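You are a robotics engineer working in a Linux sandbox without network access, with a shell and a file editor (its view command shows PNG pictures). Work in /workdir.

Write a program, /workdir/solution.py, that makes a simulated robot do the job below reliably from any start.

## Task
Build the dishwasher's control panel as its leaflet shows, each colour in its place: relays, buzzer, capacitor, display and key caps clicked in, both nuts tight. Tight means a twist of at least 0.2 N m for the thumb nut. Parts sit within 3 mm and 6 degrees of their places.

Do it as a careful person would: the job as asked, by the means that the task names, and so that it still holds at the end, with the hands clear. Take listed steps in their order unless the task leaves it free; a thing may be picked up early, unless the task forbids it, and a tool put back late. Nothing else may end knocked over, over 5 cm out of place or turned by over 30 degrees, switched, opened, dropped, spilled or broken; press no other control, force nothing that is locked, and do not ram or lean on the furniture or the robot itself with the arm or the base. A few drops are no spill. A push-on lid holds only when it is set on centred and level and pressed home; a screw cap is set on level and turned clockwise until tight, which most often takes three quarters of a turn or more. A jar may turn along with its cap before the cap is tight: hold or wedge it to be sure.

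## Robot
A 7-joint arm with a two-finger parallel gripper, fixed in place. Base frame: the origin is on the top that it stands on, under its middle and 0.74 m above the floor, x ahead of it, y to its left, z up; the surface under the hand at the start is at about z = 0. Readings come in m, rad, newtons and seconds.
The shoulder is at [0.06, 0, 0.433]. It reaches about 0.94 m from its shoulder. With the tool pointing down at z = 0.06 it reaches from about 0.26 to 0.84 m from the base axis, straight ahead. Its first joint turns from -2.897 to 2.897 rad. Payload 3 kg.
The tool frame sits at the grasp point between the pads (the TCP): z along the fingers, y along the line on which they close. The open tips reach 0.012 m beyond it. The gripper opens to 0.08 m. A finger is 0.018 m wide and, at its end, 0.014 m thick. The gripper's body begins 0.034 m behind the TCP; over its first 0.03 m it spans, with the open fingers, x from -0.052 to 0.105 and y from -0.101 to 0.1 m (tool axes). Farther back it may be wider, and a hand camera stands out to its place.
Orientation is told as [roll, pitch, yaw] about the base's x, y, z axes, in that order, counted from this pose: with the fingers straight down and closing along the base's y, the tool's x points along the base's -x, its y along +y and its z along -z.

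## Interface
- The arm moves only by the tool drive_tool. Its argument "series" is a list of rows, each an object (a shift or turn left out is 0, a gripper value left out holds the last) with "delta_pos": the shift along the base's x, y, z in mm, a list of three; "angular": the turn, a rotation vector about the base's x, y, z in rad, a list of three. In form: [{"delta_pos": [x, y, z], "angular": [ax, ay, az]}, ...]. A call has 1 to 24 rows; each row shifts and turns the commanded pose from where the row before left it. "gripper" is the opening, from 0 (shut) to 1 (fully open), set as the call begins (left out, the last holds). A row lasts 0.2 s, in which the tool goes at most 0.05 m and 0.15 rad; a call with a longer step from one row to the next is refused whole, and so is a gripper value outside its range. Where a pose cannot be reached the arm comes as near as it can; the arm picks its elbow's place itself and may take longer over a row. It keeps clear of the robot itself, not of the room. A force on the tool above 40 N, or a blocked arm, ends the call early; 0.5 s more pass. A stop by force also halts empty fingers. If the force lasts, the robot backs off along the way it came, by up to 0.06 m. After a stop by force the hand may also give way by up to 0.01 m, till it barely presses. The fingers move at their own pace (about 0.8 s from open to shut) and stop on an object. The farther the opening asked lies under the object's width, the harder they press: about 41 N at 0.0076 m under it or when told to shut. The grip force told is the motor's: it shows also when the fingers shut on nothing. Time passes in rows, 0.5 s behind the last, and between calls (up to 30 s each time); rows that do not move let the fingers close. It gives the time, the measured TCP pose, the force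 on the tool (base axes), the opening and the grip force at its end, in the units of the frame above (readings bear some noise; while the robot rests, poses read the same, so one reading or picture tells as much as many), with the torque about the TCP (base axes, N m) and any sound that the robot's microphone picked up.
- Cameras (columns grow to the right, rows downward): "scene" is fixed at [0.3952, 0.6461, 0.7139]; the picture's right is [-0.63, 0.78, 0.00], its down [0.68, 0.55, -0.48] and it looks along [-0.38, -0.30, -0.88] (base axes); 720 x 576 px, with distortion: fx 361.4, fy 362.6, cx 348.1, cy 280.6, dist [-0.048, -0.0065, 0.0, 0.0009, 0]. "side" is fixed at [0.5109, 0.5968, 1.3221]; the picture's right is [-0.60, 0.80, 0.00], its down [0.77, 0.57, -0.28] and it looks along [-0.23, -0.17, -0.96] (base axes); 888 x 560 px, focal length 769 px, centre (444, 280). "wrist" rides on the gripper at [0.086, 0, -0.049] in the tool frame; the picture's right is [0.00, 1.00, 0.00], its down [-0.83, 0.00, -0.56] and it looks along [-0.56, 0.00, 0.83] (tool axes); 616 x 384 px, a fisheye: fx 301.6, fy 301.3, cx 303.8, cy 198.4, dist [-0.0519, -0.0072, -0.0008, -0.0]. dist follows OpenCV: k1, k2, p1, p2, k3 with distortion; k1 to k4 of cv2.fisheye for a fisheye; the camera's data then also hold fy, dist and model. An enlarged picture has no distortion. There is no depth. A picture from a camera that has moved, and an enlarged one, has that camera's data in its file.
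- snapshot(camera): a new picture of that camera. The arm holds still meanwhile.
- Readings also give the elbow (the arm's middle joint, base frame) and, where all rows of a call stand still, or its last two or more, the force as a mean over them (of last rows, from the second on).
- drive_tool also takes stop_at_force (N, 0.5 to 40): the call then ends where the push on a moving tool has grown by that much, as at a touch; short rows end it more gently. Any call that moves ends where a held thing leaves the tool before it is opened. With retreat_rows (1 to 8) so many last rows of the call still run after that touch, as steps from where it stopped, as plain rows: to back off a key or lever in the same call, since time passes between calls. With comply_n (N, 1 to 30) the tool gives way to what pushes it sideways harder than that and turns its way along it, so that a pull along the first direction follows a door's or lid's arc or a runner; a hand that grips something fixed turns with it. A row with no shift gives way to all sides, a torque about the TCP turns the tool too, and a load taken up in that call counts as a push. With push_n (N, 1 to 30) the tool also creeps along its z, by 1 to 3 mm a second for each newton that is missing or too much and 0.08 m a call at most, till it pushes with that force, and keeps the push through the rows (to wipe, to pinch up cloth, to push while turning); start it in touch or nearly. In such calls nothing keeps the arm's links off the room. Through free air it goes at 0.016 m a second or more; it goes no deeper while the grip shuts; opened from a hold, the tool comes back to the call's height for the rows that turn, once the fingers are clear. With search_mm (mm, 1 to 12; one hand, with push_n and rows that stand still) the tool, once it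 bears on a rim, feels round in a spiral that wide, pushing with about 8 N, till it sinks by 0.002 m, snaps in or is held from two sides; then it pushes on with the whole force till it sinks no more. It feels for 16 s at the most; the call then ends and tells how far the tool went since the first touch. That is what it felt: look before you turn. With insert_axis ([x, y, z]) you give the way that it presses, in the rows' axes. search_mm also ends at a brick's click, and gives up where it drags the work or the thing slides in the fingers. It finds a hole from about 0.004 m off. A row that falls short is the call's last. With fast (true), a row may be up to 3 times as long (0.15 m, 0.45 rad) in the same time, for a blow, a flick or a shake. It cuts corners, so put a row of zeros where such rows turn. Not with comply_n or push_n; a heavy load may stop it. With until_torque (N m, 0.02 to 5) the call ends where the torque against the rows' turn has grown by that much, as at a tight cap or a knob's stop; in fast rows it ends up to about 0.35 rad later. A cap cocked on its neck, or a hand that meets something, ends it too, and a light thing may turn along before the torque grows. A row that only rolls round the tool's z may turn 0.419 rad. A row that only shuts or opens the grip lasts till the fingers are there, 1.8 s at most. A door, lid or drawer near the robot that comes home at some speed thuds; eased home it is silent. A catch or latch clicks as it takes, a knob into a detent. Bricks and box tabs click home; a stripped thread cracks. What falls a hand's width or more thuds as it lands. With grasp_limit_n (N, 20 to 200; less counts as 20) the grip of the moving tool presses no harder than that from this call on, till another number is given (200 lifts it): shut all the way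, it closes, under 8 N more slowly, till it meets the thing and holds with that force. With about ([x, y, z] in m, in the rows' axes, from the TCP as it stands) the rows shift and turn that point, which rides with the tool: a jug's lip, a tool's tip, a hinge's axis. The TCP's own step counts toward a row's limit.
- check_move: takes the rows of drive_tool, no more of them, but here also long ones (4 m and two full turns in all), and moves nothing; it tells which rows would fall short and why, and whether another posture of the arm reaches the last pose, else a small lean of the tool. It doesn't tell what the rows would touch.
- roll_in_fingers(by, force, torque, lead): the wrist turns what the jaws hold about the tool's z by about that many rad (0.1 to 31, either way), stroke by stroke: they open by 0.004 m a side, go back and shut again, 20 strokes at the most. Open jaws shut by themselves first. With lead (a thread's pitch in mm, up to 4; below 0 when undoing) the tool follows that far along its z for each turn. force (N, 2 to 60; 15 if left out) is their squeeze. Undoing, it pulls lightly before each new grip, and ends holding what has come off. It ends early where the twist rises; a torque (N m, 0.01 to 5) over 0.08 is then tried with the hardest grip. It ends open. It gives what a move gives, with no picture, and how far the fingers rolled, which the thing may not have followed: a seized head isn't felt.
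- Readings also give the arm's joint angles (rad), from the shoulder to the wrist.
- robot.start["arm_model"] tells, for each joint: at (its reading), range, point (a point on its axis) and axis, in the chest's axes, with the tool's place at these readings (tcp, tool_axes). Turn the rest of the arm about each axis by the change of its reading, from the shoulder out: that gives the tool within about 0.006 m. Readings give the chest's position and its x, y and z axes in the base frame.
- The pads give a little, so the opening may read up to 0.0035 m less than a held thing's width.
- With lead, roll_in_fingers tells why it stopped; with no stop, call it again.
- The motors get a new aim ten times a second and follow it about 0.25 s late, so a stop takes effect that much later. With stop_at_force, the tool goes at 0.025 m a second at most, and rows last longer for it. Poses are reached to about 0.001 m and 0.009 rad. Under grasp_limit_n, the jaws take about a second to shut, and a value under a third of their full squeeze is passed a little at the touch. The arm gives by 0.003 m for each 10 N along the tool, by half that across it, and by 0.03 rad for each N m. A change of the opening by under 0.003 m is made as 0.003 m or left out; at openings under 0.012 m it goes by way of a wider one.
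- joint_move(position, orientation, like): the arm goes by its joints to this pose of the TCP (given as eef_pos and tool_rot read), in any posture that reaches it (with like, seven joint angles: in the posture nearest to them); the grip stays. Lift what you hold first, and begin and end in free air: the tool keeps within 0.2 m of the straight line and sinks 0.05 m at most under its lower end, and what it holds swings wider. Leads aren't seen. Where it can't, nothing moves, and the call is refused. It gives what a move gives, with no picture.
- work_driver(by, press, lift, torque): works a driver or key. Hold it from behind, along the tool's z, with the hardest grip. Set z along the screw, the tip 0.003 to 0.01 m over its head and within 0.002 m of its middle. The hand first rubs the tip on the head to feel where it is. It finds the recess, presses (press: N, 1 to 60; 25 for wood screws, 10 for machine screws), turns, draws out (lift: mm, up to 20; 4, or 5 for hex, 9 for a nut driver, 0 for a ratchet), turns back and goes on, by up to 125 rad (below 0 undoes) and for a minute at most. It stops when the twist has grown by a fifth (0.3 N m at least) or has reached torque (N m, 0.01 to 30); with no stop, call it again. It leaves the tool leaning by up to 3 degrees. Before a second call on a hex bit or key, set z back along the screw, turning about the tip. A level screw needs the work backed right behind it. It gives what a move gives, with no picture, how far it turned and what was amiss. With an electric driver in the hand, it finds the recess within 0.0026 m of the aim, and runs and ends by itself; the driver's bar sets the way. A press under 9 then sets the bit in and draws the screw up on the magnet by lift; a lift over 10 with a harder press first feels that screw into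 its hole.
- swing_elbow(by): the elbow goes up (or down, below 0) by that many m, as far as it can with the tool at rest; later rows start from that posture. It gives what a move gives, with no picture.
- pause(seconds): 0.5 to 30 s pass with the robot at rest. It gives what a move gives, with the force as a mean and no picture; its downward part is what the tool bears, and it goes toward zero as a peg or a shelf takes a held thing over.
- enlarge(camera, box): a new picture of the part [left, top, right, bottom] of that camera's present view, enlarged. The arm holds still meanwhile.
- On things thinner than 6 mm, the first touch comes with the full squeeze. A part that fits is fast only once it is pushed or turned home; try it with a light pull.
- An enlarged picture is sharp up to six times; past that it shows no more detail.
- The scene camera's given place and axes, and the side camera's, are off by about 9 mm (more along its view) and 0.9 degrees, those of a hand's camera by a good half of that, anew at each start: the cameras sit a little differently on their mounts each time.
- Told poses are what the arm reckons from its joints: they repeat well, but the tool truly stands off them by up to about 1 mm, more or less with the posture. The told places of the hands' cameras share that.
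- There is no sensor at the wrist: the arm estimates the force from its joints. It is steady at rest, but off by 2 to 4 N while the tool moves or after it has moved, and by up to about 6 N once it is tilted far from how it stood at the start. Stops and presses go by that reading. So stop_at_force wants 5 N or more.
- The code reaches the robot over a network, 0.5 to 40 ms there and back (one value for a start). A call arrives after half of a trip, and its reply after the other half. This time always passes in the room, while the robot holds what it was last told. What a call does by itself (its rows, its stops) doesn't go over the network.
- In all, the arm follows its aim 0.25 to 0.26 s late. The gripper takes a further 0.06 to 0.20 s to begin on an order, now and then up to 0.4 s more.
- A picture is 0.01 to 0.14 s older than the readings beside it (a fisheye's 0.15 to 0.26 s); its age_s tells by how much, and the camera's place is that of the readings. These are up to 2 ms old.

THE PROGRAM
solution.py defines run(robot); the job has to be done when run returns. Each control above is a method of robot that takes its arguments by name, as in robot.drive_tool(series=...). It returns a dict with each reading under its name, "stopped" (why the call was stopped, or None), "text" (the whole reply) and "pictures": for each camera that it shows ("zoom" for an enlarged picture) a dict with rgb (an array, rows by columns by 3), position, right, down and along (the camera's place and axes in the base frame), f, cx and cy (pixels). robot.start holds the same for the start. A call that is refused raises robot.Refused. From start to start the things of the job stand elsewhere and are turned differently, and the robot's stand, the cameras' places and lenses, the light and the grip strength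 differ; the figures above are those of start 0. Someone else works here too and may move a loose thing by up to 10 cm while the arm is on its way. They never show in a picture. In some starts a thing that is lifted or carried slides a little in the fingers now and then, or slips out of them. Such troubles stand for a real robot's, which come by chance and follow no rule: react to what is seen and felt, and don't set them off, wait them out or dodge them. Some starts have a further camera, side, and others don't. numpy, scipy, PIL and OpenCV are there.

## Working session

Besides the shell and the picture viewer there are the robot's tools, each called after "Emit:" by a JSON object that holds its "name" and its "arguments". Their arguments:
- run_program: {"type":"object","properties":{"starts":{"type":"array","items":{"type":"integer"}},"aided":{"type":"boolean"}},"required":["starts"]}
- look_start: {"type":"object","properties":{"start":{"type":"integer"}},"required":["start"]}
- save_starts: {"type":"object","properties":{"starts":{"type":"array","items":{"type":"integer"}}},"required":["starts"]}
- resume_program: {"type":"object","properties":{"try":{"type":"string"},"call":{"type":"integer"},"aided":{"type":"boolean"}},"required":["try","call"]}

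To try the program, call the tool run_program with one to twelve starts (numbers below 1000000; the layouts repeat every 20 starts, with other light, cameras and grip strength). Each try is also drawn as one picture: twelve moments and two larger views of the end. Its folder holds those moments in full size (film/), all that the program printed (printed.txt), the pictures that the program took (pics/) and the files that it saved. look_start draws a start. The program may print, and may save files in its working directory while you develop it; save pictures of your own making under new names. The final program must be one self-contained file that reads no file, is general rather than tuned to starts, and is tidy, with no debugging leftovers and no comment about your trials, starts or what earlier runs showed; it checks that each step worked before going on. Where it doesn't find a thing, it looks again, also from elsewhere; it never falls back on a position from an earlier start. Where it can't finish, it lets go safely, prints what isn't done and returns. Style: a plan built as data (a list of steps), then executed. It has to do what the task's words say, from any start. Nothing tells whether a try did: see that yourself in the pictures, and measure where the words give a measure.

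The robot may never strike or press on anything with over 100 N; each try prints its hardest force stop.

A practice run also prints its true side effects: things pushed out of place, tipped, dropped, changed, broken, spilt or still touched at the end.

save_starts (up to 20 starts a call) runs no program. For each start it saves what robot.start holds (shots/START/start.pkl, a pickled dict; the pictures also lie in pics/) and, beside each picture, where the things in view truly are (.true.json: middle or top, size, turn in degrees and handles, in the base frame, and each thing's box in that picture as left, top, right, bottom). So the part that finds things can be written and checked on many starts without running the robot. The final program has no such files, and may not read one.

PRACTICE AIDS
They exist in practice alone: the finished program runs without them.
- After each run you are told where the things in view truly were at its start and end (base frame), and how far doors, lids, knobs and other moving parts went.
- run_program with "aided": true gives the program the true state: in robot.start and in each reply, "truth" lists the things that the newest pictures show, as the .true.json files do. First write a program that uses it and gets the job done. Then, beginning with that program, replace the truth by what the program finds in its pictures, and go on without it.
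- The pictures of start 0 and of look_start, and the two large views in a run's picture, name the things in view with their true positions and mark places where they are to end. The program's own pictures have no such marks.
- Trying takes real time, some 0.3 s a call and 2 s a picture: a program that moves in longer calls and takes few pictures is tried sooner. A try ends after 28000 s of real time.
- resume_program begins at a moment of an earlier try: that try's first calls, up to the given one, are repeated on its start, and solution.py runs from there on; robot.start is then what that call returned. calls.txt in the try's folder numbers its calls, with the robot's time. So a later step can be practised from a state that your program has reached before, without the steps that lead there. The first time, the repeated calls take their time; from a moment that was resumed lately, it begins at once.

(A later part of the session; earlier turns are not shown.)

```bash
cd /workdir; cat src/g_find.py src/f_things.py src/c_route.py; cat dev/dry.py; cat dev/notes.py
```

```text
# ---------------------------------------------------------------- finding things

CELL = 1.5 * MM
PATCH_PAD = 70
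COLOURS = {
    'black': lambda light, red, blue: (blue < 0.5) & (red < 0.15) & (
        (light < -0.25) & (2 * blue - light > 0.8) & (red > -0.45) | (red < -0.22) & (blue > 0.12)),
    'white': lambda light, red, blue: (light > -0.3) & (blue > 0.07) & (blue < 0.45),
    'blue': lambda light, red, blue: (red < -0.28) & (blue > 0.42),
    'purple': lambda light, red, blue: (red > -0.05) & (blue > 0.38),
    'green': lambda light, red, blue: (red < -0.33) & (blue < 0.08),
    'yellow': lambda light, red, blue: (blue < -0.33) & (red < 0.15 - 0.15 * blue) & (red > -0.25),
    'orange': lambda light, red, blue: (blue < -0.33) & (red > 0.15 - 0.15 * blue),
    'red': lambda light, red, blue: (red > 0.18) & (blue > -0.3) & (blue < 0.38),
}


class TopView:
    """A picture laid flat just over a level floor, with its shades counted from those of the table."""

    def __init__(self, view, centre, half, cell, table=None):
        steps = np.arange(-half, half, cell)
        self.view, self.cell, self.floor = view, cell, centre[Z]
        self.points = centre + np.stack(np.broadcast_arrays(steps[None], steps[:, None], 0.01), -1)
        drop = view.eye[Z] - self.floor
        ground = view.eye + (self.points[::2, ::2] - view.eye) * (drop - 0.002) / max(drop - 0.01, 0.005)
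        seen = view.sees(ground.reshape(-1, 3)).reshape(ground.shape[:2])
        self.seen = np.kron(seen, np.ones((2, 2), bool))[:len(steps), :len(steps)]
        self.shades = shades(sample(view.image, view.project(self.points)))
        if table is None:
            table = np.median(self.shades[self.seen & (norm(self.points - centre) < 0.35)], 0)
        self.table = view.table_shade(table)
        self.shades -= self.table

    def member(self, colour):
        return COLOURS[colour](*np.moveaxis(self.shades, -1, 0)) & self.seen

    def patches(self, colour):
        """The cells of this colour, with marks, bores and glints filled in."""
        member = binary_closing(self.member(colour))
        patches = label(member)[0]
        filled = np.uint8(binary_fill_holes(member))
        for k, box in enumerate(find_objects(patches)):
            cells = np.argwhere(patches[box] == k + 1) + [box[0].start, box[1].start]
            if 40 < len(cells) * (self.cell / MM) ** 2 < 450:
                cv2.fillConvexPoly(filled, cv2.convexHull(np.int32(cells[:, ::-1])), 1)
        if colour in ('black', 'white'):
            vivid = binary_opening(self.member('blue') | self.member('purple'), iterations=2)
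            filled &= ~binary_dilation(vivid, iterations=3)
        return binary_opening(filled)

    def template(self, kind, pose):
        """The cells behind which the thing stands, a rim round them, and the place of their corner."""
        eye, points = self.view.eye, carry(pose, kind.points)
        flat = eye + (points - eye) * (self.points[0, 0, Z] - eye[Z]) / np.minimum(points[:, 2:] - eye[Z], -0.01)
        outline = cv2.convexHull(np.float32((flat - self.points[0, 0])[:, :2] / self.cell))[:, 0]
        corner = np.floor(outline.min(0)).astype(int) - 4
        size = np.minimum(np.ceil(outline.max(0)).astype(int) + 5 - corner, PATCH_PAD)
        fine = cv2.fillConvexPoly(np.zeros(size[::-1] * 4, np.float32), np.int32((outline - corner) * 4 + 2), 1)
        inside = cv2.resize(fine, size.tolist(), interpolation=cv2.INTER_AREA)
        return inside, cv2.dilate(inside, np.ones((7, 7))) - inside, corner

    @staticmethod
    def window(cells, corner, size):
        return cv2.warpAffine(np.float32(cells), np.c_[np.eye(2), -corner], (int(size[0]), int(size[1])))

    def overlap(self, kind, pose, member):
        """How well the thing at this pose and the member cells cover each other, 0 to 1."""
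        inside, rim, corner = self.template(kind, pose)
        here, seen = (self.window(cells, corner, inside.shape[::-1]) for cells in (member, self.seen))
        return (inside * here).sum() / ((inside * (0.75 * seen + 0.25)).sum() + (rim * here).sum() + 1e-6)

    def lay_on(self, kind, rest, member, box):
        """Score and pose of a thing that lies this way up where it best covers a patch of member cells."""
        origin, end = np.array([[box[1].start, box[0].start], [box[1].stop, box[0].stop]])
        patch = self.window(member, origin - PATCH_PAD // 2, end - origin + PATCH_PAD)
        best = (0.0, None)
        for yaw in np.arange(1 if kind.round and upright(rest) else 15) * 12 * DEG:
            pose = shift(*self.points[box].mean((0, 1))[:2], self.floor) @ turn(Z, yaw) @ rest
            inside, rim, corner = self.template(kind, pose)
            scores = cv2.matchTemplate(patch, inside / (inside.sum() + 1e-6) - rim / (rim.sum() + 1e-6), cv2.TM_CCORR)
            _, score, _, place = cv2.minMaxLoc(scores)
            score *= 0.75 + 0.25 * min(1.1 * inside.sum() / member[box].sum(), 1)
            if score > best[0]:
                best = (score, shift(*(place + origin - PATCH_PAD // 2 - corner) * self.cell) @ pose)
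        return best

    def guesses(self, kinds, member):
        """Odds, kind and pose of what each patch of member cells may be."""
        rest = member.copy()
        for box in find_objects(label(member)[0]):
            for _ in range(3):
                if not 70 < rest[box].sum() * (self.cell / MM) ** 2 < 6000:
                    break
                tries = [(*self.lay_on(kind, lie, rest, box), kind, k > 0)
                         for kind in kinds for k, lie in enumerate(kind.rests)]
                best, pose, kind, _ = max(tries, key=lambda t: t[0])
                if best < 0.4:
                    break
                yield from ((-0.04 * unusual, *guess[::-1]) for score, *guess, unusual in tries if score > best - 0.12)
                inside, rim, corner = self.template(kind, pose)
                rest &= self.window(inside + rim, -corner, rest.shape) < 0.5

    def sightings(self, colour, parts):
        """Score, kind and pose of each thing that may be one of these parts of one colour."""
        member, found = self.patches(colour), []

        def trued(kind, pose, play):
            spin = 0 if kind.round and upright(pose) else 0.12
            return fit(kind.shape, [self.view], pose, [play, play, 0.0005, 0, 0, spin], 1.6 * play)

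        for odds, kind, pose in self.guesses(dict.fromkeys(part.kind for part in parts), member):
            pose, match = trued(kind, pose, 0.0025)
            found.append(((self.overlap(kind, pose, member) + match) / 2 + odds, kind, pose))
        for part in parts:
            kind = part.kind
            if part.pose is not None and self.overlap(kind, part.pose, member) > 0.08:
                usual = lambda pose: abs(pose[Z, kind.ups[0]]) > 0.9 and not part.tumbled
                pose, match = max((trued(kind, lie, 0.004) for lie in kind.lookalikes(part.pose)),
                                  key=lambda found: found[1] + 0.1 * usual(found[0]))
                overlap = self.overlap(kind, pose, member)
                found.append((max((overlap + match) / 2 + 0.05, (match - 0.05) * (overlap > 0.15)), kind, pose))
        return found


def right_way_up(kind, pose, view, before):
    """Of the poses with the same outline, the one that shows the part's mark, or is as before, or has its top up."""
    best = (-np.inf, pose)
    for flip in (np.eye(4), turn(Z, np.pi), turn(X, np.pi), turn(Y, np.pi))[:1 if kind is NUT else 4]:
        option = pose @ flip
        merit = 0.01 * option[Z, Z]
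        if before is not None:
            merit += 0.02 * option[:3, Z] @ before[:3, Z] + 0.01 * option[:3, X] @ before[:3, X]
        if kind.mark:
            bright, dark = (carry(option, points) for points in kind.mark)
            sight = view.eye - bright.mean(0)
            if option[:3, Z] @ sight > 0.25 * norm(sight) and view.sees(bright).all():
                light = [shades(sample(view.image, view.project(points)[None]))[..., 0].mean() for points in (bright, dark)]
                merit += light[0] - light[1] - 0.1
        if merit > best[0]:
            best = (merit, option)
    return best[1]


def find_slabs(top, member, size, count=3):
    """Poses of the rectangles of this size that best fill the member cells and leave a free rim."""
    points, seen, cell = top.points, top.seen, top.cell
    inner = np.round(np.array(size) / cell).astype(int) | 1
    outer = inner + 2 * round(0.012 / cell)
    maps = np.dstack([member & seen, seen]).astype(np.float32)
    middle = (np.array(member.shape) - 1) / 2
    found = []
    for yaw in np.arange(0, 180, 3):
        warp = cv2.getRotationMatrix2D(middle.tolist(), float(yaw), 1)
        turned_maps = cv2.warpAffine(maps, warp, member.shape)
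        inside, whole = (cv2.boxFilter(turned_maps, -1, box.tolist(), normalize=False, borderType=cv2.BORDER_CONSTANT)
                         for box in (inner, outer))
        rim = whole - inside
        score = (inside[..., 0] / (0.7 * inside[..., 1] + 0.3 * inner.prod())
                 - (rim[..., 0] + 30) / (rim[..., 1] + 30))
        row, col = np.unravel_index(np.argmax(score), score.shape)
        x, y = points[0, 0, :2] + cell * (cv2.invertAffineTransform(warp) @ [col, row, 1])
        found.append((score[row, col], shift(x, y) @ turn(Z, yaw * DEG)))
    best = []
    for score, pose in sorted(found, key=lambda f: -f[0]):
        if score > 0.3 and all(norm(pose[:2, 3] - other[:2, 3]) > 0.08 for _, other in best):
            best.append((score, pose))
    return best[:count]


def calibrate(views, panel, correction):
    """The housing's pose and the camera's true seat on the hand, from pictures of the housing."""
    mount = views[0].lens
    starts = [fit(HOUSING, [view], panel, [0.006, 0.006, 0.004, 0.01, 0.01, 0.02], 0.012)[0] for view in views]
    prior = np.array([0.1, 0.1, 2e-4, 2e-4, 2e-4, 1] + [0.005] * 3 + [0.01] * 3)
    total = np.zeros(12)
    for reach in np.array([1.5, 1.5, 1.2, 1.0, 1.0]) * MM:
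        traces = [t for t in (HOUSING.trace(view, start, reach) for view, start in zip(views, starts)) if t]
        peaks, weights = np.concatenate([t.peaks(1.5) for t in traces], 1)

        def moved(step):
            for view in views:
                view.correct(correction @ mount @ nudge((total + step)[6:]) @ inverse(mount))
            return np.concatenate([t.moved(panel @ nudge((total + step)[:6])) for t in traces])

        for _ in range(2):
            now, jacobian = slopes(moved, 12)
            total = total + robust_step(peaks - now, jacobian, weights, max(np.median(abs(peaks - now)), 1), prior, total)
        misses = peaks - moved(np.zeros(12))
        starts = [panel @ nudge(total[:6])] * len(views)
    return starts[0], correction @ mount @ nudge(total[6:]) @ inverse(mount), np.mean(abs(misses) < 1)


# ---------------------------------------------------------------- the things (mm, in the panel's axes)

STUDS = ((-118, -4), (118, 18))
STUD_TOP = 63.5
KEYS = [(-22 + 30 * k, -22) for k in range(5)]
RELAYS = [(-94 + 30 * k, 21) for k in range(3)]


def block(x, y, length, width, z0, z1):
    return x - length / 2, x + length / 2, y - width / 2, y + width / 2, z0, z1


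HOUSING = Drawing(
    Boxes.spanning(block(0, 0, 300, 120, 0, 5.8), *(block(0, s * 48.5, 270, 3, 0, 24) for s in (-1, 1)),
                   *(block(s * 133.5, 0, 3, 100, 0, 24) for s in (-1, 1)),
                   *(block(0, s * 36, 200, 6, 0, 18) for s in (-1, 1)), *(block(*s, 8, 8, 0, STUD_TOP) for s in STUDS)),
    np.vstack([frame(0, 0, 300, 120, 5.8, 8), frame(0, 0, 270, 100, 24, 8), frame(0, 0, 264, 94, 24, 8),
               *(frame(0, s * 36, 200, 6, 18, 10) for s in (-1, 1)),
               *(ring(*s, 3, STUD_TOP, 16) for s in STUDS), *(ring(*s, 8, 18, 16) for s in STUDS)]))
HOUSING_BULK = HOUSING.boxes + Boxes.spanning(block(0, 0, 270, 100, 0, 24))
BOARD_DRAWING = Drawing(
    Boxes.spanning(block(0, 0, 256, 88, 0, 2.5), block(4, 17, 26, 28, 0, 23.7), block(-64, 21, 85, 33, 0, 7.5),
                   block(-72, -22, 55, 27, 0, 8.6), block(46, 21, 27, 27, 0, 7.5), block(83, 21, 19, 19, 0, 9.6),
                   *(block(*key, 14, 12, 0, 14.5) for key in KEYS)),
    np.vstack([frame(0, 0, 256, 88, 2.5, 8), frame(4, 17, 26, 28, 23.7), *(ring(*s, 4.7, 2.5) for s in STUDS),
               *(frame(*key, 14, 12, 14.5) for key in KEYS), ring(46, 21, 11.3, 7.5), ring(46, 21, 13.85, 7.5),
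               ring(83, 21, 7.3, 9.6), ring(83, 21, 9.85, 9.6),
               *(frame(*relay, 20.8 + w, 28.8 + w, 7.5) for relay in RELAYS for w in (0, 4)),
               *(frame(-72, -22, 50.8 + w, 22.8 + w, 8.6) for w in (0, 4))]))
FASCIA_DRAWING = Drawing(
    Boxes.spanning(block(0, 0, 270, 100, 0, 27), block(0, 16, 80, 14, 0, 41)),
    np.vstack([frame(0, 0, 270, 100, 27, 8), frame(0, 0, 270, 100, 0, 12), frame(0, 16, 80, 14, 41),
               frame(-72, -22, 48, 20, 27), *(frame(*key, 20.8, 16.8, 27, 4) for key in KEYS),
               *(ring(*s, 4.5, 27) for s in STUDS)]))


def rounded_box(size, edge):
    half = np.array(size) / 2
    tips = np.vstack([np.eye(3), (1 - np.eye(3)) * 0.5 ** 0.5, np.full((1, 3), 3 ** -0.5)])
    hull = (CORNERS[:, None] * (half - edge + edge * tips)).reshape(-1, 3)
    return Solid(Boxes(np.eye(4)[None], half[None] * MM), hull * MM)


def turned(*profile):
    """A solid of revolution from (radius, z) pairs."""
    half = abs(np.array(profile)).max(0)[[0, 0, 1]]
    return Solid(Boxes(np.eye(4)[None], half[None] * MM), np.vstack([ring(0, 0, r, z, 32)[:, :3] for r, z in profile]))


def grid(xs, ys, z):
    return np.array([(x, y, z) for x in xs for y in ys]) * MM


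def upright(pose):
    return abs(pose[Z, Z]) > 0.9


@dataclass(eq=False)
class Kind:
    """A kind of part.

    spins is the number of turns about z at which it fits its seat, ups its axes that may point up when
    it lies, the usual one first, grip the box that the pads may hold, and mark the brighter and the
    darker points that tell how it lies.
    """
    shape: object
    spins: int
    ups: tuple = (Z,)
    grip: Boxes = None
    mark: tuple = None

    def __post_init__(self):
        self.round = self.spins > 2
        self.small = isinstance(self.shape, Solid)
        self.grip = self.grip or self.shape.boxes
        self.points = self.shape.hull if self.small else self.shape.boxes.corners().reshape(-1, 3)
        self.held_points = self.points if self.small else self.grip.corners()[0]
        lies = {X: turn(Y, np.pi / 2), Y: turn(X, np.pi / 2), Z: np.eye(4)}
        self.rests = [self.grounded(lies[up]) for up in self.ups]

    def grounded(self, pose):
        """The pose raised or lowered till the part touches the table."""
        return shift(z=-carry(pose, self.points)[..., Z].min(-1)) @ pose

    def lookalikes(self, pose):
        """The pose, and the one that is rolled onto the next long side."""
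        along = int(np.argmax(self.shape.boxes.halves[0]))
        if self.round or abs(pose[Z, along]) > 0.5:
            return [pose]
        rolled = pose @ turn(along, np.pi / 2)
        return [pose, shift(z=(self.grounded(rolled) - self.grounded(pose))[Z, 3]) @ rolled]


def dot(inner, outer, z):
    return ring(0, 0, inner, z, 12)[:, :3], ring(0, 0, outer, z, 12)[:, :3]


def core(z0, z1):
    return Boxes.spanning(block(0, 0, 6, 6, z0, z1))


BOARD = Kind(BOARD_DRAWING, 1, grip=Boxes.spanning(block(4, 17, 26, 28, 2.5, 23.7)))
FASCIA = Kind(FASCIA_DRAWING, 1, grip=Boxes.spanning(block(0, 16, 80, 15, 27, 41)))
RELAY = Kind(rounded_box((20, 28, 21), 1), 2, (Z, X, Y))
KEY_CAP = Kind(rounded_box((20, 16, 28), 1.5), 2, (Y, X, Z))
DISPLAY = Kind(rounded_box((50, 22, 24), 0.3), 1, (Z, Y, X),
               mark=(grid(np.arange(2, 9), np.arange(-6, 7), 12), grid(-np.arange(2, 9), np.arange(-6, 7), 12)))
BUZZER = Kind(turned((11, 7.5), (10.5, 8), (11, -7.5), (10.5, -8)), 24, (Z, Y), core(-8, 8), dot(0.7, 6, 8))
CAPACITOR = Kind(turned((5.5, 10.5), (7, 9), (7, -9), (5.5, -10.5)), 24, (Y, Z), core(-9, 9), dot(2.5, 6.4, 10.3))
NUT = Kind(turned((13.3, 7.5), (13.3, -0.5), (8, -7.5)), 24, (Z,), core(-0.5, 7.5))

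LEAFLET_SLOPE = turn(X, 54 * DEG)
LEAFLET = Drawing(Boxes.spanning((-210, 210, 0, 327, -150, 0)).at(LEAFLET_SLOPE),
                  frame(0, 163.5, 420, 327, 0, 8) @ np.kron(np.eye(2), LEAFLET_SLOPE[:3, :3].T))
LEAFLET_PLACE = shift(0, 0.234)
WALLS = Boxes.spanning((-1500, 1500, 410, 900, 0, 1500), (-1200, -565, -900, 900, 0, 1500))
OTHER_WORK = Boxes.spanning((580, 1500, -400, 900, 0, 150), (525, 580, -120, 60, 0, 25))


# ---------------------------------------------------------------- postures and routes

JOINT_WEIGHTS = np.array([1.0, 1.0, 1.0, 1.0, 0.7, 0.6, 0.3])
LINK_GAP = 4 * MM
TABLE = Boxes.spanning((-2000, 2000, -2000, 2000, -100, 0))


def posture_costs(q, obstacles, near):
    """Low for postures with the elbow up, room in each joint and air round the links."""
    upper = link_poses(q)[0]
    elbow = carry(upper, UPPER_ARM[None])[:, 0] - SHOULDER
    gap = arm_clearance(q, obstacles[obstacles.corners()[..., Z].max(1) > 0.07] + TABLE)
    cost = ((np.maximum(1 - joint_room(q) / 0.25, 0) ** 2).sum(1) * 3 + 4 * abs(upper[:, Z, Y]) ** 2
            + 3 * np.maximum(1 - gap / 0.04, 0) ** 2 + 4 * np.maximum(0.15 - elbow[:, Z], 0)
            + 0.25 * norm((q - near) * JOINT_WEIGHTS) + 0.3 * abs(q[:, 2]))
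    return np.where((gap > LINK_GAP) & (joint_room(q).min(1) > 0.025) & (q[:, 1] > -1.0), cost, np.inf)


def follow(q, tool):
    """The posture that the arm comes to when its tool goes straight from posture q to this pose."""
    start = tool_pose(q)
    way, spin = between(start, tool)
    count = int(max(norm(way) / 0.03, norm(spin) / 0.2)) + 1
    for goal in [*blend(start, tool, np.arange(1, count + 1) / count), tool, tool]:
        poses = tool_pose(np.vstack([q, q + 1e-5 * np.eye(7)]))
        spins = poses[1:, :3, :3] @ poses[0, :3, :3].T
        jacobian = np.c_[poses[1:, :3, 3] - poses[0, :3, 3], spins[:, [2, 0, 1], [1, 2, 0]]].T / 1e-5
        weights = np.clip(joint_room(q) / 0.2, 0.1, 1)
        q = q + weights * np.linalg.lstsq(jacobian * weights, np.concatenate(between(poses[0], goal)), 1e-3)[0]
    reached = norm(np.concatenate(between(tool_pose(q), tool))) < 5e-4
    return q if reached and joint_room(q).min() > 0.015 else None


def best_posture(poses, obstacles, near):
    """Cost and postures for a run of tool poses that the arm can go through, or None."""
    q = postures_for(poses[0])
    if not len(q):
        return None
    costs = posture_costs(q, obstacles, near)
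    for _ in range(3):
        k = np.argmin(costs)
        if np.isinf(costs[k]):
            break
        run = [q[k]]
        while run[-1] is not None and len(run) < len(poses):
            run.append(follow(run[-1], poses[len(run)]))
        if run[-1] is not None:
            cost = posture_costs(np.array(run), obstacles, near).max()
            if np.isfinite(cost):
                return cost, run
        costs[norm(q - q[k]) < 0.7] = np.inf
    return None


def route(start, goal, body, obstacles, margin=0.015):
    """Postures to go through, so that the links and the body on the tool keep clear."""
    obstacles = obstacles + TABLE
    ends = body.clearance(tool_pose(np.array([start, goal])), obstacles)
    link_ends = arm_clearance(np.array([start, goal]), obstacles)

    def free(a, b):
        q = np.linspace(a, b, int(norm((b - a) * JOINT_WEIGHTS) / 0.025) + 3)
        away = np.array([norm((q - end) * JOINT_WEIGHTS) for end in (start, goal)])
        wanted = np.minimum((ends[:, None] - 1.5 * MM + 0.03 * away).min(0), margin)
        return ((body.clearance(tool_pose(q), obstacles) >= wanted).all()
                and arm_clearance(q[::2], obstacles).min() >= min(link_ends.min() - 2 * MM, margin))

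    def stray(q, wild):
        """A posture near q: with the tool higher and farther out, or, if wild, anywhere."""
        if wild:
            return np.clip(q + chance.normal(size=7) * 0.2 / JOINT_WEIGHTS, *(JOINT_RANGE + [0.05, -0.05]).T)
        tool = tool_pose(q)
        way = chance.uniform(-0.03, 0.09) * outward(tool[:3, 3]) + chance.uniform(-0.02, (0.02, 0.02, 0.12))
        return follow(q, shift(*way) @ tool)

    def shortened(path):
        if len(path) == 1:
            return []
        leap = next((k for k in range(len(path) - 1, 1, -1) if free(path[0], path[k])), 1)
        return [path[leap]] + shortened(path[leap:])

    if free(start, goal):
        return [goal]
    most = tool_pose(np.array([start, goal]))[:, Z, 2:].max(0) + 0.2
    chance, trees = np.random.default_rng(0), ([[start]], [[goal]])
    for attempt in range(1500):
        own, other = trees[attempt % 2], trees[1 - attempt % 2]
        path = own[chance.integers(len(own))]
        q = stray(path[-1], attempt > 60 and attempt % 3 > 0)
        if q is not None and (tool_pose(q)[Z, 2:] < most).all() and free(path[-1], q):
            own.append(path + [q])
            for rest in sorted(other, key=lambda rest: norm((rest[-1] - q) * JOINT_WEIGHTS))[:1] + other[-1:]:
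                if free(q, rest[-1]):
                    return shortened((own[-1] + rest[::-1])[::-1 if attempt % 2 else 1])
    return None
exec(open('/workdir/solution.py').read()+open('/workdir/dev/data.py').read()+open('/workdir/dev/lay.py').read())
import time,os,traceback
NOTE={'t0':0}; LOG=[]; SLIP=float(os.environ.get('SLIP',0))
def note(*a,**k):
    if a[0]=='TROUBLE': LOG.append('!'+a[1])
def truth_of(*a): return ''
_lose=Part.lose
def lose(s): s.saved=s.pose; _lose(s)
Part.lose=lose
class DryArm:
    def __init__(s,q): s.q=q; s.pose=s.aim=tool_pose(q); s.gap=.08; s.stopped=''; s.snapped=False; s.force=0; s.want=0; s.n=0
    def swing(s,q): s.q=q; s.pose=s.aim=tool_pose(q); s.n+=1; return True
    def slide(s,goal,*a,**k):
        q=follow(s.q,goal); s.n+=1
        if q is None:
            LOG.append('UN:%s %s'%(sys._getframe(2).f_code.co_name,np.argmin(joint_room(s.q))+1)); Q=postures_for(goal); q=Q[np.argmin(norm(Q-s.q))] if len(Q) else s.q
        s.q=q; s.pose=s.aim=goal; return True
    def can_slide(s,*g): return follow(s.q,g[-1]) is not None
    def jaws(s,o): s.gap=o or s.want; s.n+=1
    def call(s,*a,**k): s.n+=1
def scatter(f,part,pose,rng,reach=.1,tumble=True):
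    for _ in range(200):
        a=rng.uniform(0,7); r=rng.uniform(0,reach)
        rest=part.kind.rests[rng.integers(len(part.kind.rests)) if tumble and rng.random()<.5 else 0]
        p=shift(pose[0,3]+r*np.cos(a),pose[1,3]+r*np.sin(a))@turn(Z,rng.uniform(0,7) if part.kind.small else heading(pose)+rng.normal()*.2)@rest
        if part.kind.shape.boxes.clearance(p[None],f.scene.obstacles(part)+HOUSING_BULK.at(f.scene.panel)+(Boxes.spanning((-200,156,-139,223,0,100)) if part.kind.small else NOTHING))[0]>.002: return p
    return pose
_route=route
def route(*a):
    r=_route(*a)
    if r is None: pickle.dump(a,open('/tmp/route_%d.pkl'%len(glob.glob('/tmp/route_*')),'wb'))
    return r
class Dry(Fitter):
    def __init__(s,parts,P,rng):
        s.arm=DryArm(np.array([np.arctan2(P[1,3],P[0,3]-.06),0,0,2.1,0,.8,.0])); s.scene=Scene(parts); s.planner=Planner(s.scene,s.arm); s.rng=rng
        s.held=s.grasp=s.width=s.lie=s.way_out=None; s.scene.panel=P; s.scene.leaflet=P@LEAFLET_PLACE
        s.lens=shift(.086,0,-.049); s.lens[:3,:3]=np.array([[0,1,0],[-.83,0,-.56],[-.56,0,.83]]).T; u,_,v=np.linalg.svd(s.lens[:3,:3]); s.lens[:3,:3]=u@v
    def picture(s,wide=False): s.arm.n+=2; return 1
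    def refit(s,p): return True
    def examine(s,p): pass
    def see_grasp(s,v): pass
    def find_small(s,*a,**k): return []
    def inspect(s,p,play): return p.pose
    def search(s,place,d,side=0):
        if not s.look_at(place,d,side,.3): LOG.append('NOLOOK')
        for p in s.scene.loose():
            if p.pose is None: p.pose=p.saved
    def twist(s,start,angle,*a):
        s.arm.slide(start@turn(Z,angle/2)); s.arm.slide(start@turn(Z,angle)); s.arm.slide(start@turn(Z,angle/2)); s.arm.slide(start); return True
    def take(s,p,m):
        s.arm.want=m.width-.001; old=p.pose; r=super().take(p,m)
        if r and s.rng.random()<SLIP:
            s.held=None; p.lose(); p.saved=scatter(s,p,old,s.rng); LOG.append('slip'); raise Trouble('')
        return r
    def feel_in(s,*a): s.arm.snapped=True
    def press(s,p):
        s.arm.want=0; super().press(p); s.arm.snapped=p.top_known or s.rng.random()<.5
    def rake(s,p,*a): LOG.append('RD'[int(a[0].on_top)]+'%d,%d'%tuple(a[0].stroke[:2]*1000)); s.arm.want=0; super().rake(p,*a)
    def shift_part(s,p,m): LOG.append('s' if p is s.now else 'o'); super().shift_part(p,m)
def trial(i,j=None,seed=0):
    rng=np.random.default_rng(seed+100*i); P,L=layout(i); LOG.clear(); t0=time.time()
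    if j is not None:
        P2,L2=layout(j); L=[l for l in L if not l[0].small]+[(k,c,P@inverse(P2)@p) for k,c,p in L2 if k.small]
    parts=[Part(*s[1:]) for s in PLAN]; f=Dry(parts,P,rng); f.scene.leaflet=shift(*(LEAF(i,P)-P@shift(y=.33))[:2,3])@f.scene.leaflet
    for p in sorted(parts,key=lambda p:p.kind.small):
        m=[l for l in L if l[0] is p.kind and l[1]==p.colour]
        if m: L=[l for l in L if l is not m[0]]
        pose=m[0][2] if m else P@shift(.3,.1)@p.kind.rests[0]
        for r in (.1,.2,.3,.4):
            if j is not None and p.kind.small and p.kind.shape.boxes.clearance(pose[None],f.scene.obstacles(p)+Boxes.spanning((-200,150,-133,217,0,100)))[0]<.001 or not m and r==.1: pose=scatter(f,p,pose,rng,r,False)
        p.pose=pose
    out=[]
    for (action,*_),p in zip(PLAN,parts):
        f.now=p; LOG.clear(); t1=time.time(); p.mounted=attempt(f,action,p)
        l=''.join(x if len(x)==1 else '['+x.replace('the '+p.name,'').strip()[:40]+']' for x in LOG if x not in('!',) and 'this way round' not in x)
        if l.strip('s') or len(l)>3 or time.time()-t1>20: out.append(p.name.replace(' key cap','C')+':'+l[:150]+('(%.0fs)'%(time.time()-t1) if time.time()-t1>20 else ''))
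        if not p.mounted:
            out.append('FAIL %s'%(p.pose[:3,3]*1000).round() if p.pose is not None else 'FAIL'); pickle.dump((f.scene,f.arm.q,parts.index(p)),open(f'/tmp/fail_{i}_{j}.pkl','wb')); break
    print(i,j,' '.join(out),f.arm.n,'%.0fs'%(time.time()-t0),flush=True)
if __name__=='__main__':
    for a in sys.argv[1:]:
        try: trial(*map(int,a.split(',')))
        except Exception: print(a,traceback.format_exc()[-700:])
import pickle,time,os,re
np.set_printoptions(precision=1,suppress=True,linewidth=200)
NOTE={'n':0,'f':None,'t0':time.time()}
def _fmt(v):
    if isinstance(v,tuple) and len(v)==2 and isinstance(v[0],np.ndarray): return f'{v[0]*1000}mm {v[1]/DEG}deg'
    if isinstance(v,(float,np.floating)): return '%.4g'%v
    if isinstance(v,str) and len(v)>150: return ' | '.join(l for l in v.split('\n') if not re.match(r'(time_s|eef_pos|tool_rot|finger_gap|grasp_force|joint angles|elbow|chest|truth)',l))[:600]
    return str(v)
def note(*a,view=None,shapes=()):
    f=NOTE['f']; tag=''
    if view is not None:
        NOTE['n']+=1; tag='#%d'%NOTE['n']; im=view.picture['rgb'].copy()
        for shape,pose in shapes:
            if isinstance(shape,Solid): cv2.polylines(im,[np.rint(cv2.convexHull(view.project(carry(pose,shape.hull)).astype(np.float32)).clip(-9999,9999)*16).astype(np.int32)],True,(255,0,255),1,cv2.LINE_AA,4)
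            else:
                P=carry(pose,shape.edges[:,:3]); P=P[view.sees(P)&~shape.boxes.at(pose).hide(P,view.eye)]
                for p in view.project(P): cv2.circle(im,np.rint(p).astype(int).tolist(),1,(255,0,255),-1)
        cv2.putText(im,tag+' '+' '.join(map(_fmt,a[:3]))[:50],(4,16),0,.6,(0,255,255),1)
        cv2.imwrite('n%03d.jpg'%NOTE['n'],im[:,:,::-1])
        pickle.dump(dict(a=a,picture=view.picture,tool=view.tool,gap=view.gap,correction=f.correction,screens=(view.screens.poses,view.screens.halves),poses=[p for s,p in shapes],table=f.scene.table_shade),open('n%03d.pkl'%NOTE['n'],'wb'))
    with open('log.txt','a') as o: o.write(f'c{NOTE["calls"]} {tag} '+' '.join(map(_fmt,a))+'\n')
def start_notes(f):
    NOTE['f']=f; NOTE['calls']=0; old=f.arm.call
    def call(control,**k):
        r=old(control,**k); NOTE['calls']+=1; NOTE['last']=r
        if r.get('stopped') and 'as much as was asked' not in r['stopped'] and 'it sank' not in r['stopped'] and 'torque grew' not in r['stopped']: note('STOP',control,r['stopped'][:80],f.arm.force)
        if 'heard' in r['text'] and r.get('heard')!='snap': note('HEARD',control,r.get('heard'))
        return r
    f.arm.call=call
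    import builtins
    globals()['print']=lambda *a: (builtins.print(*a),note('PRINT',*a,'%.0fs'%(time.time()-NOTE['t0'])))
def after_survey(f):
    s=f.scene
    note('survey',s.panel[:3,3]*1000,heading(s.panel)/DEG,between(np.eye(4),f.correction),[p.name for p in s.parts if p.pose is None],'%.0fs'%(time.time()-NOTE['t0']))
def truth_of(f,part):
    if 'truth' not in f.arm.robot.start: return ''
    r=f.arm.call('snapshot',camera='wrist')
    return str([(t['name'],t['centre'],t['yaw'],t.get('tilt')) for t in r['truth'] if norm(np.array(t['centre'][:2])-part.pose[:2,3])<.02 and 'board' not in t['name'] and 'fascia' not in t['name']])
```

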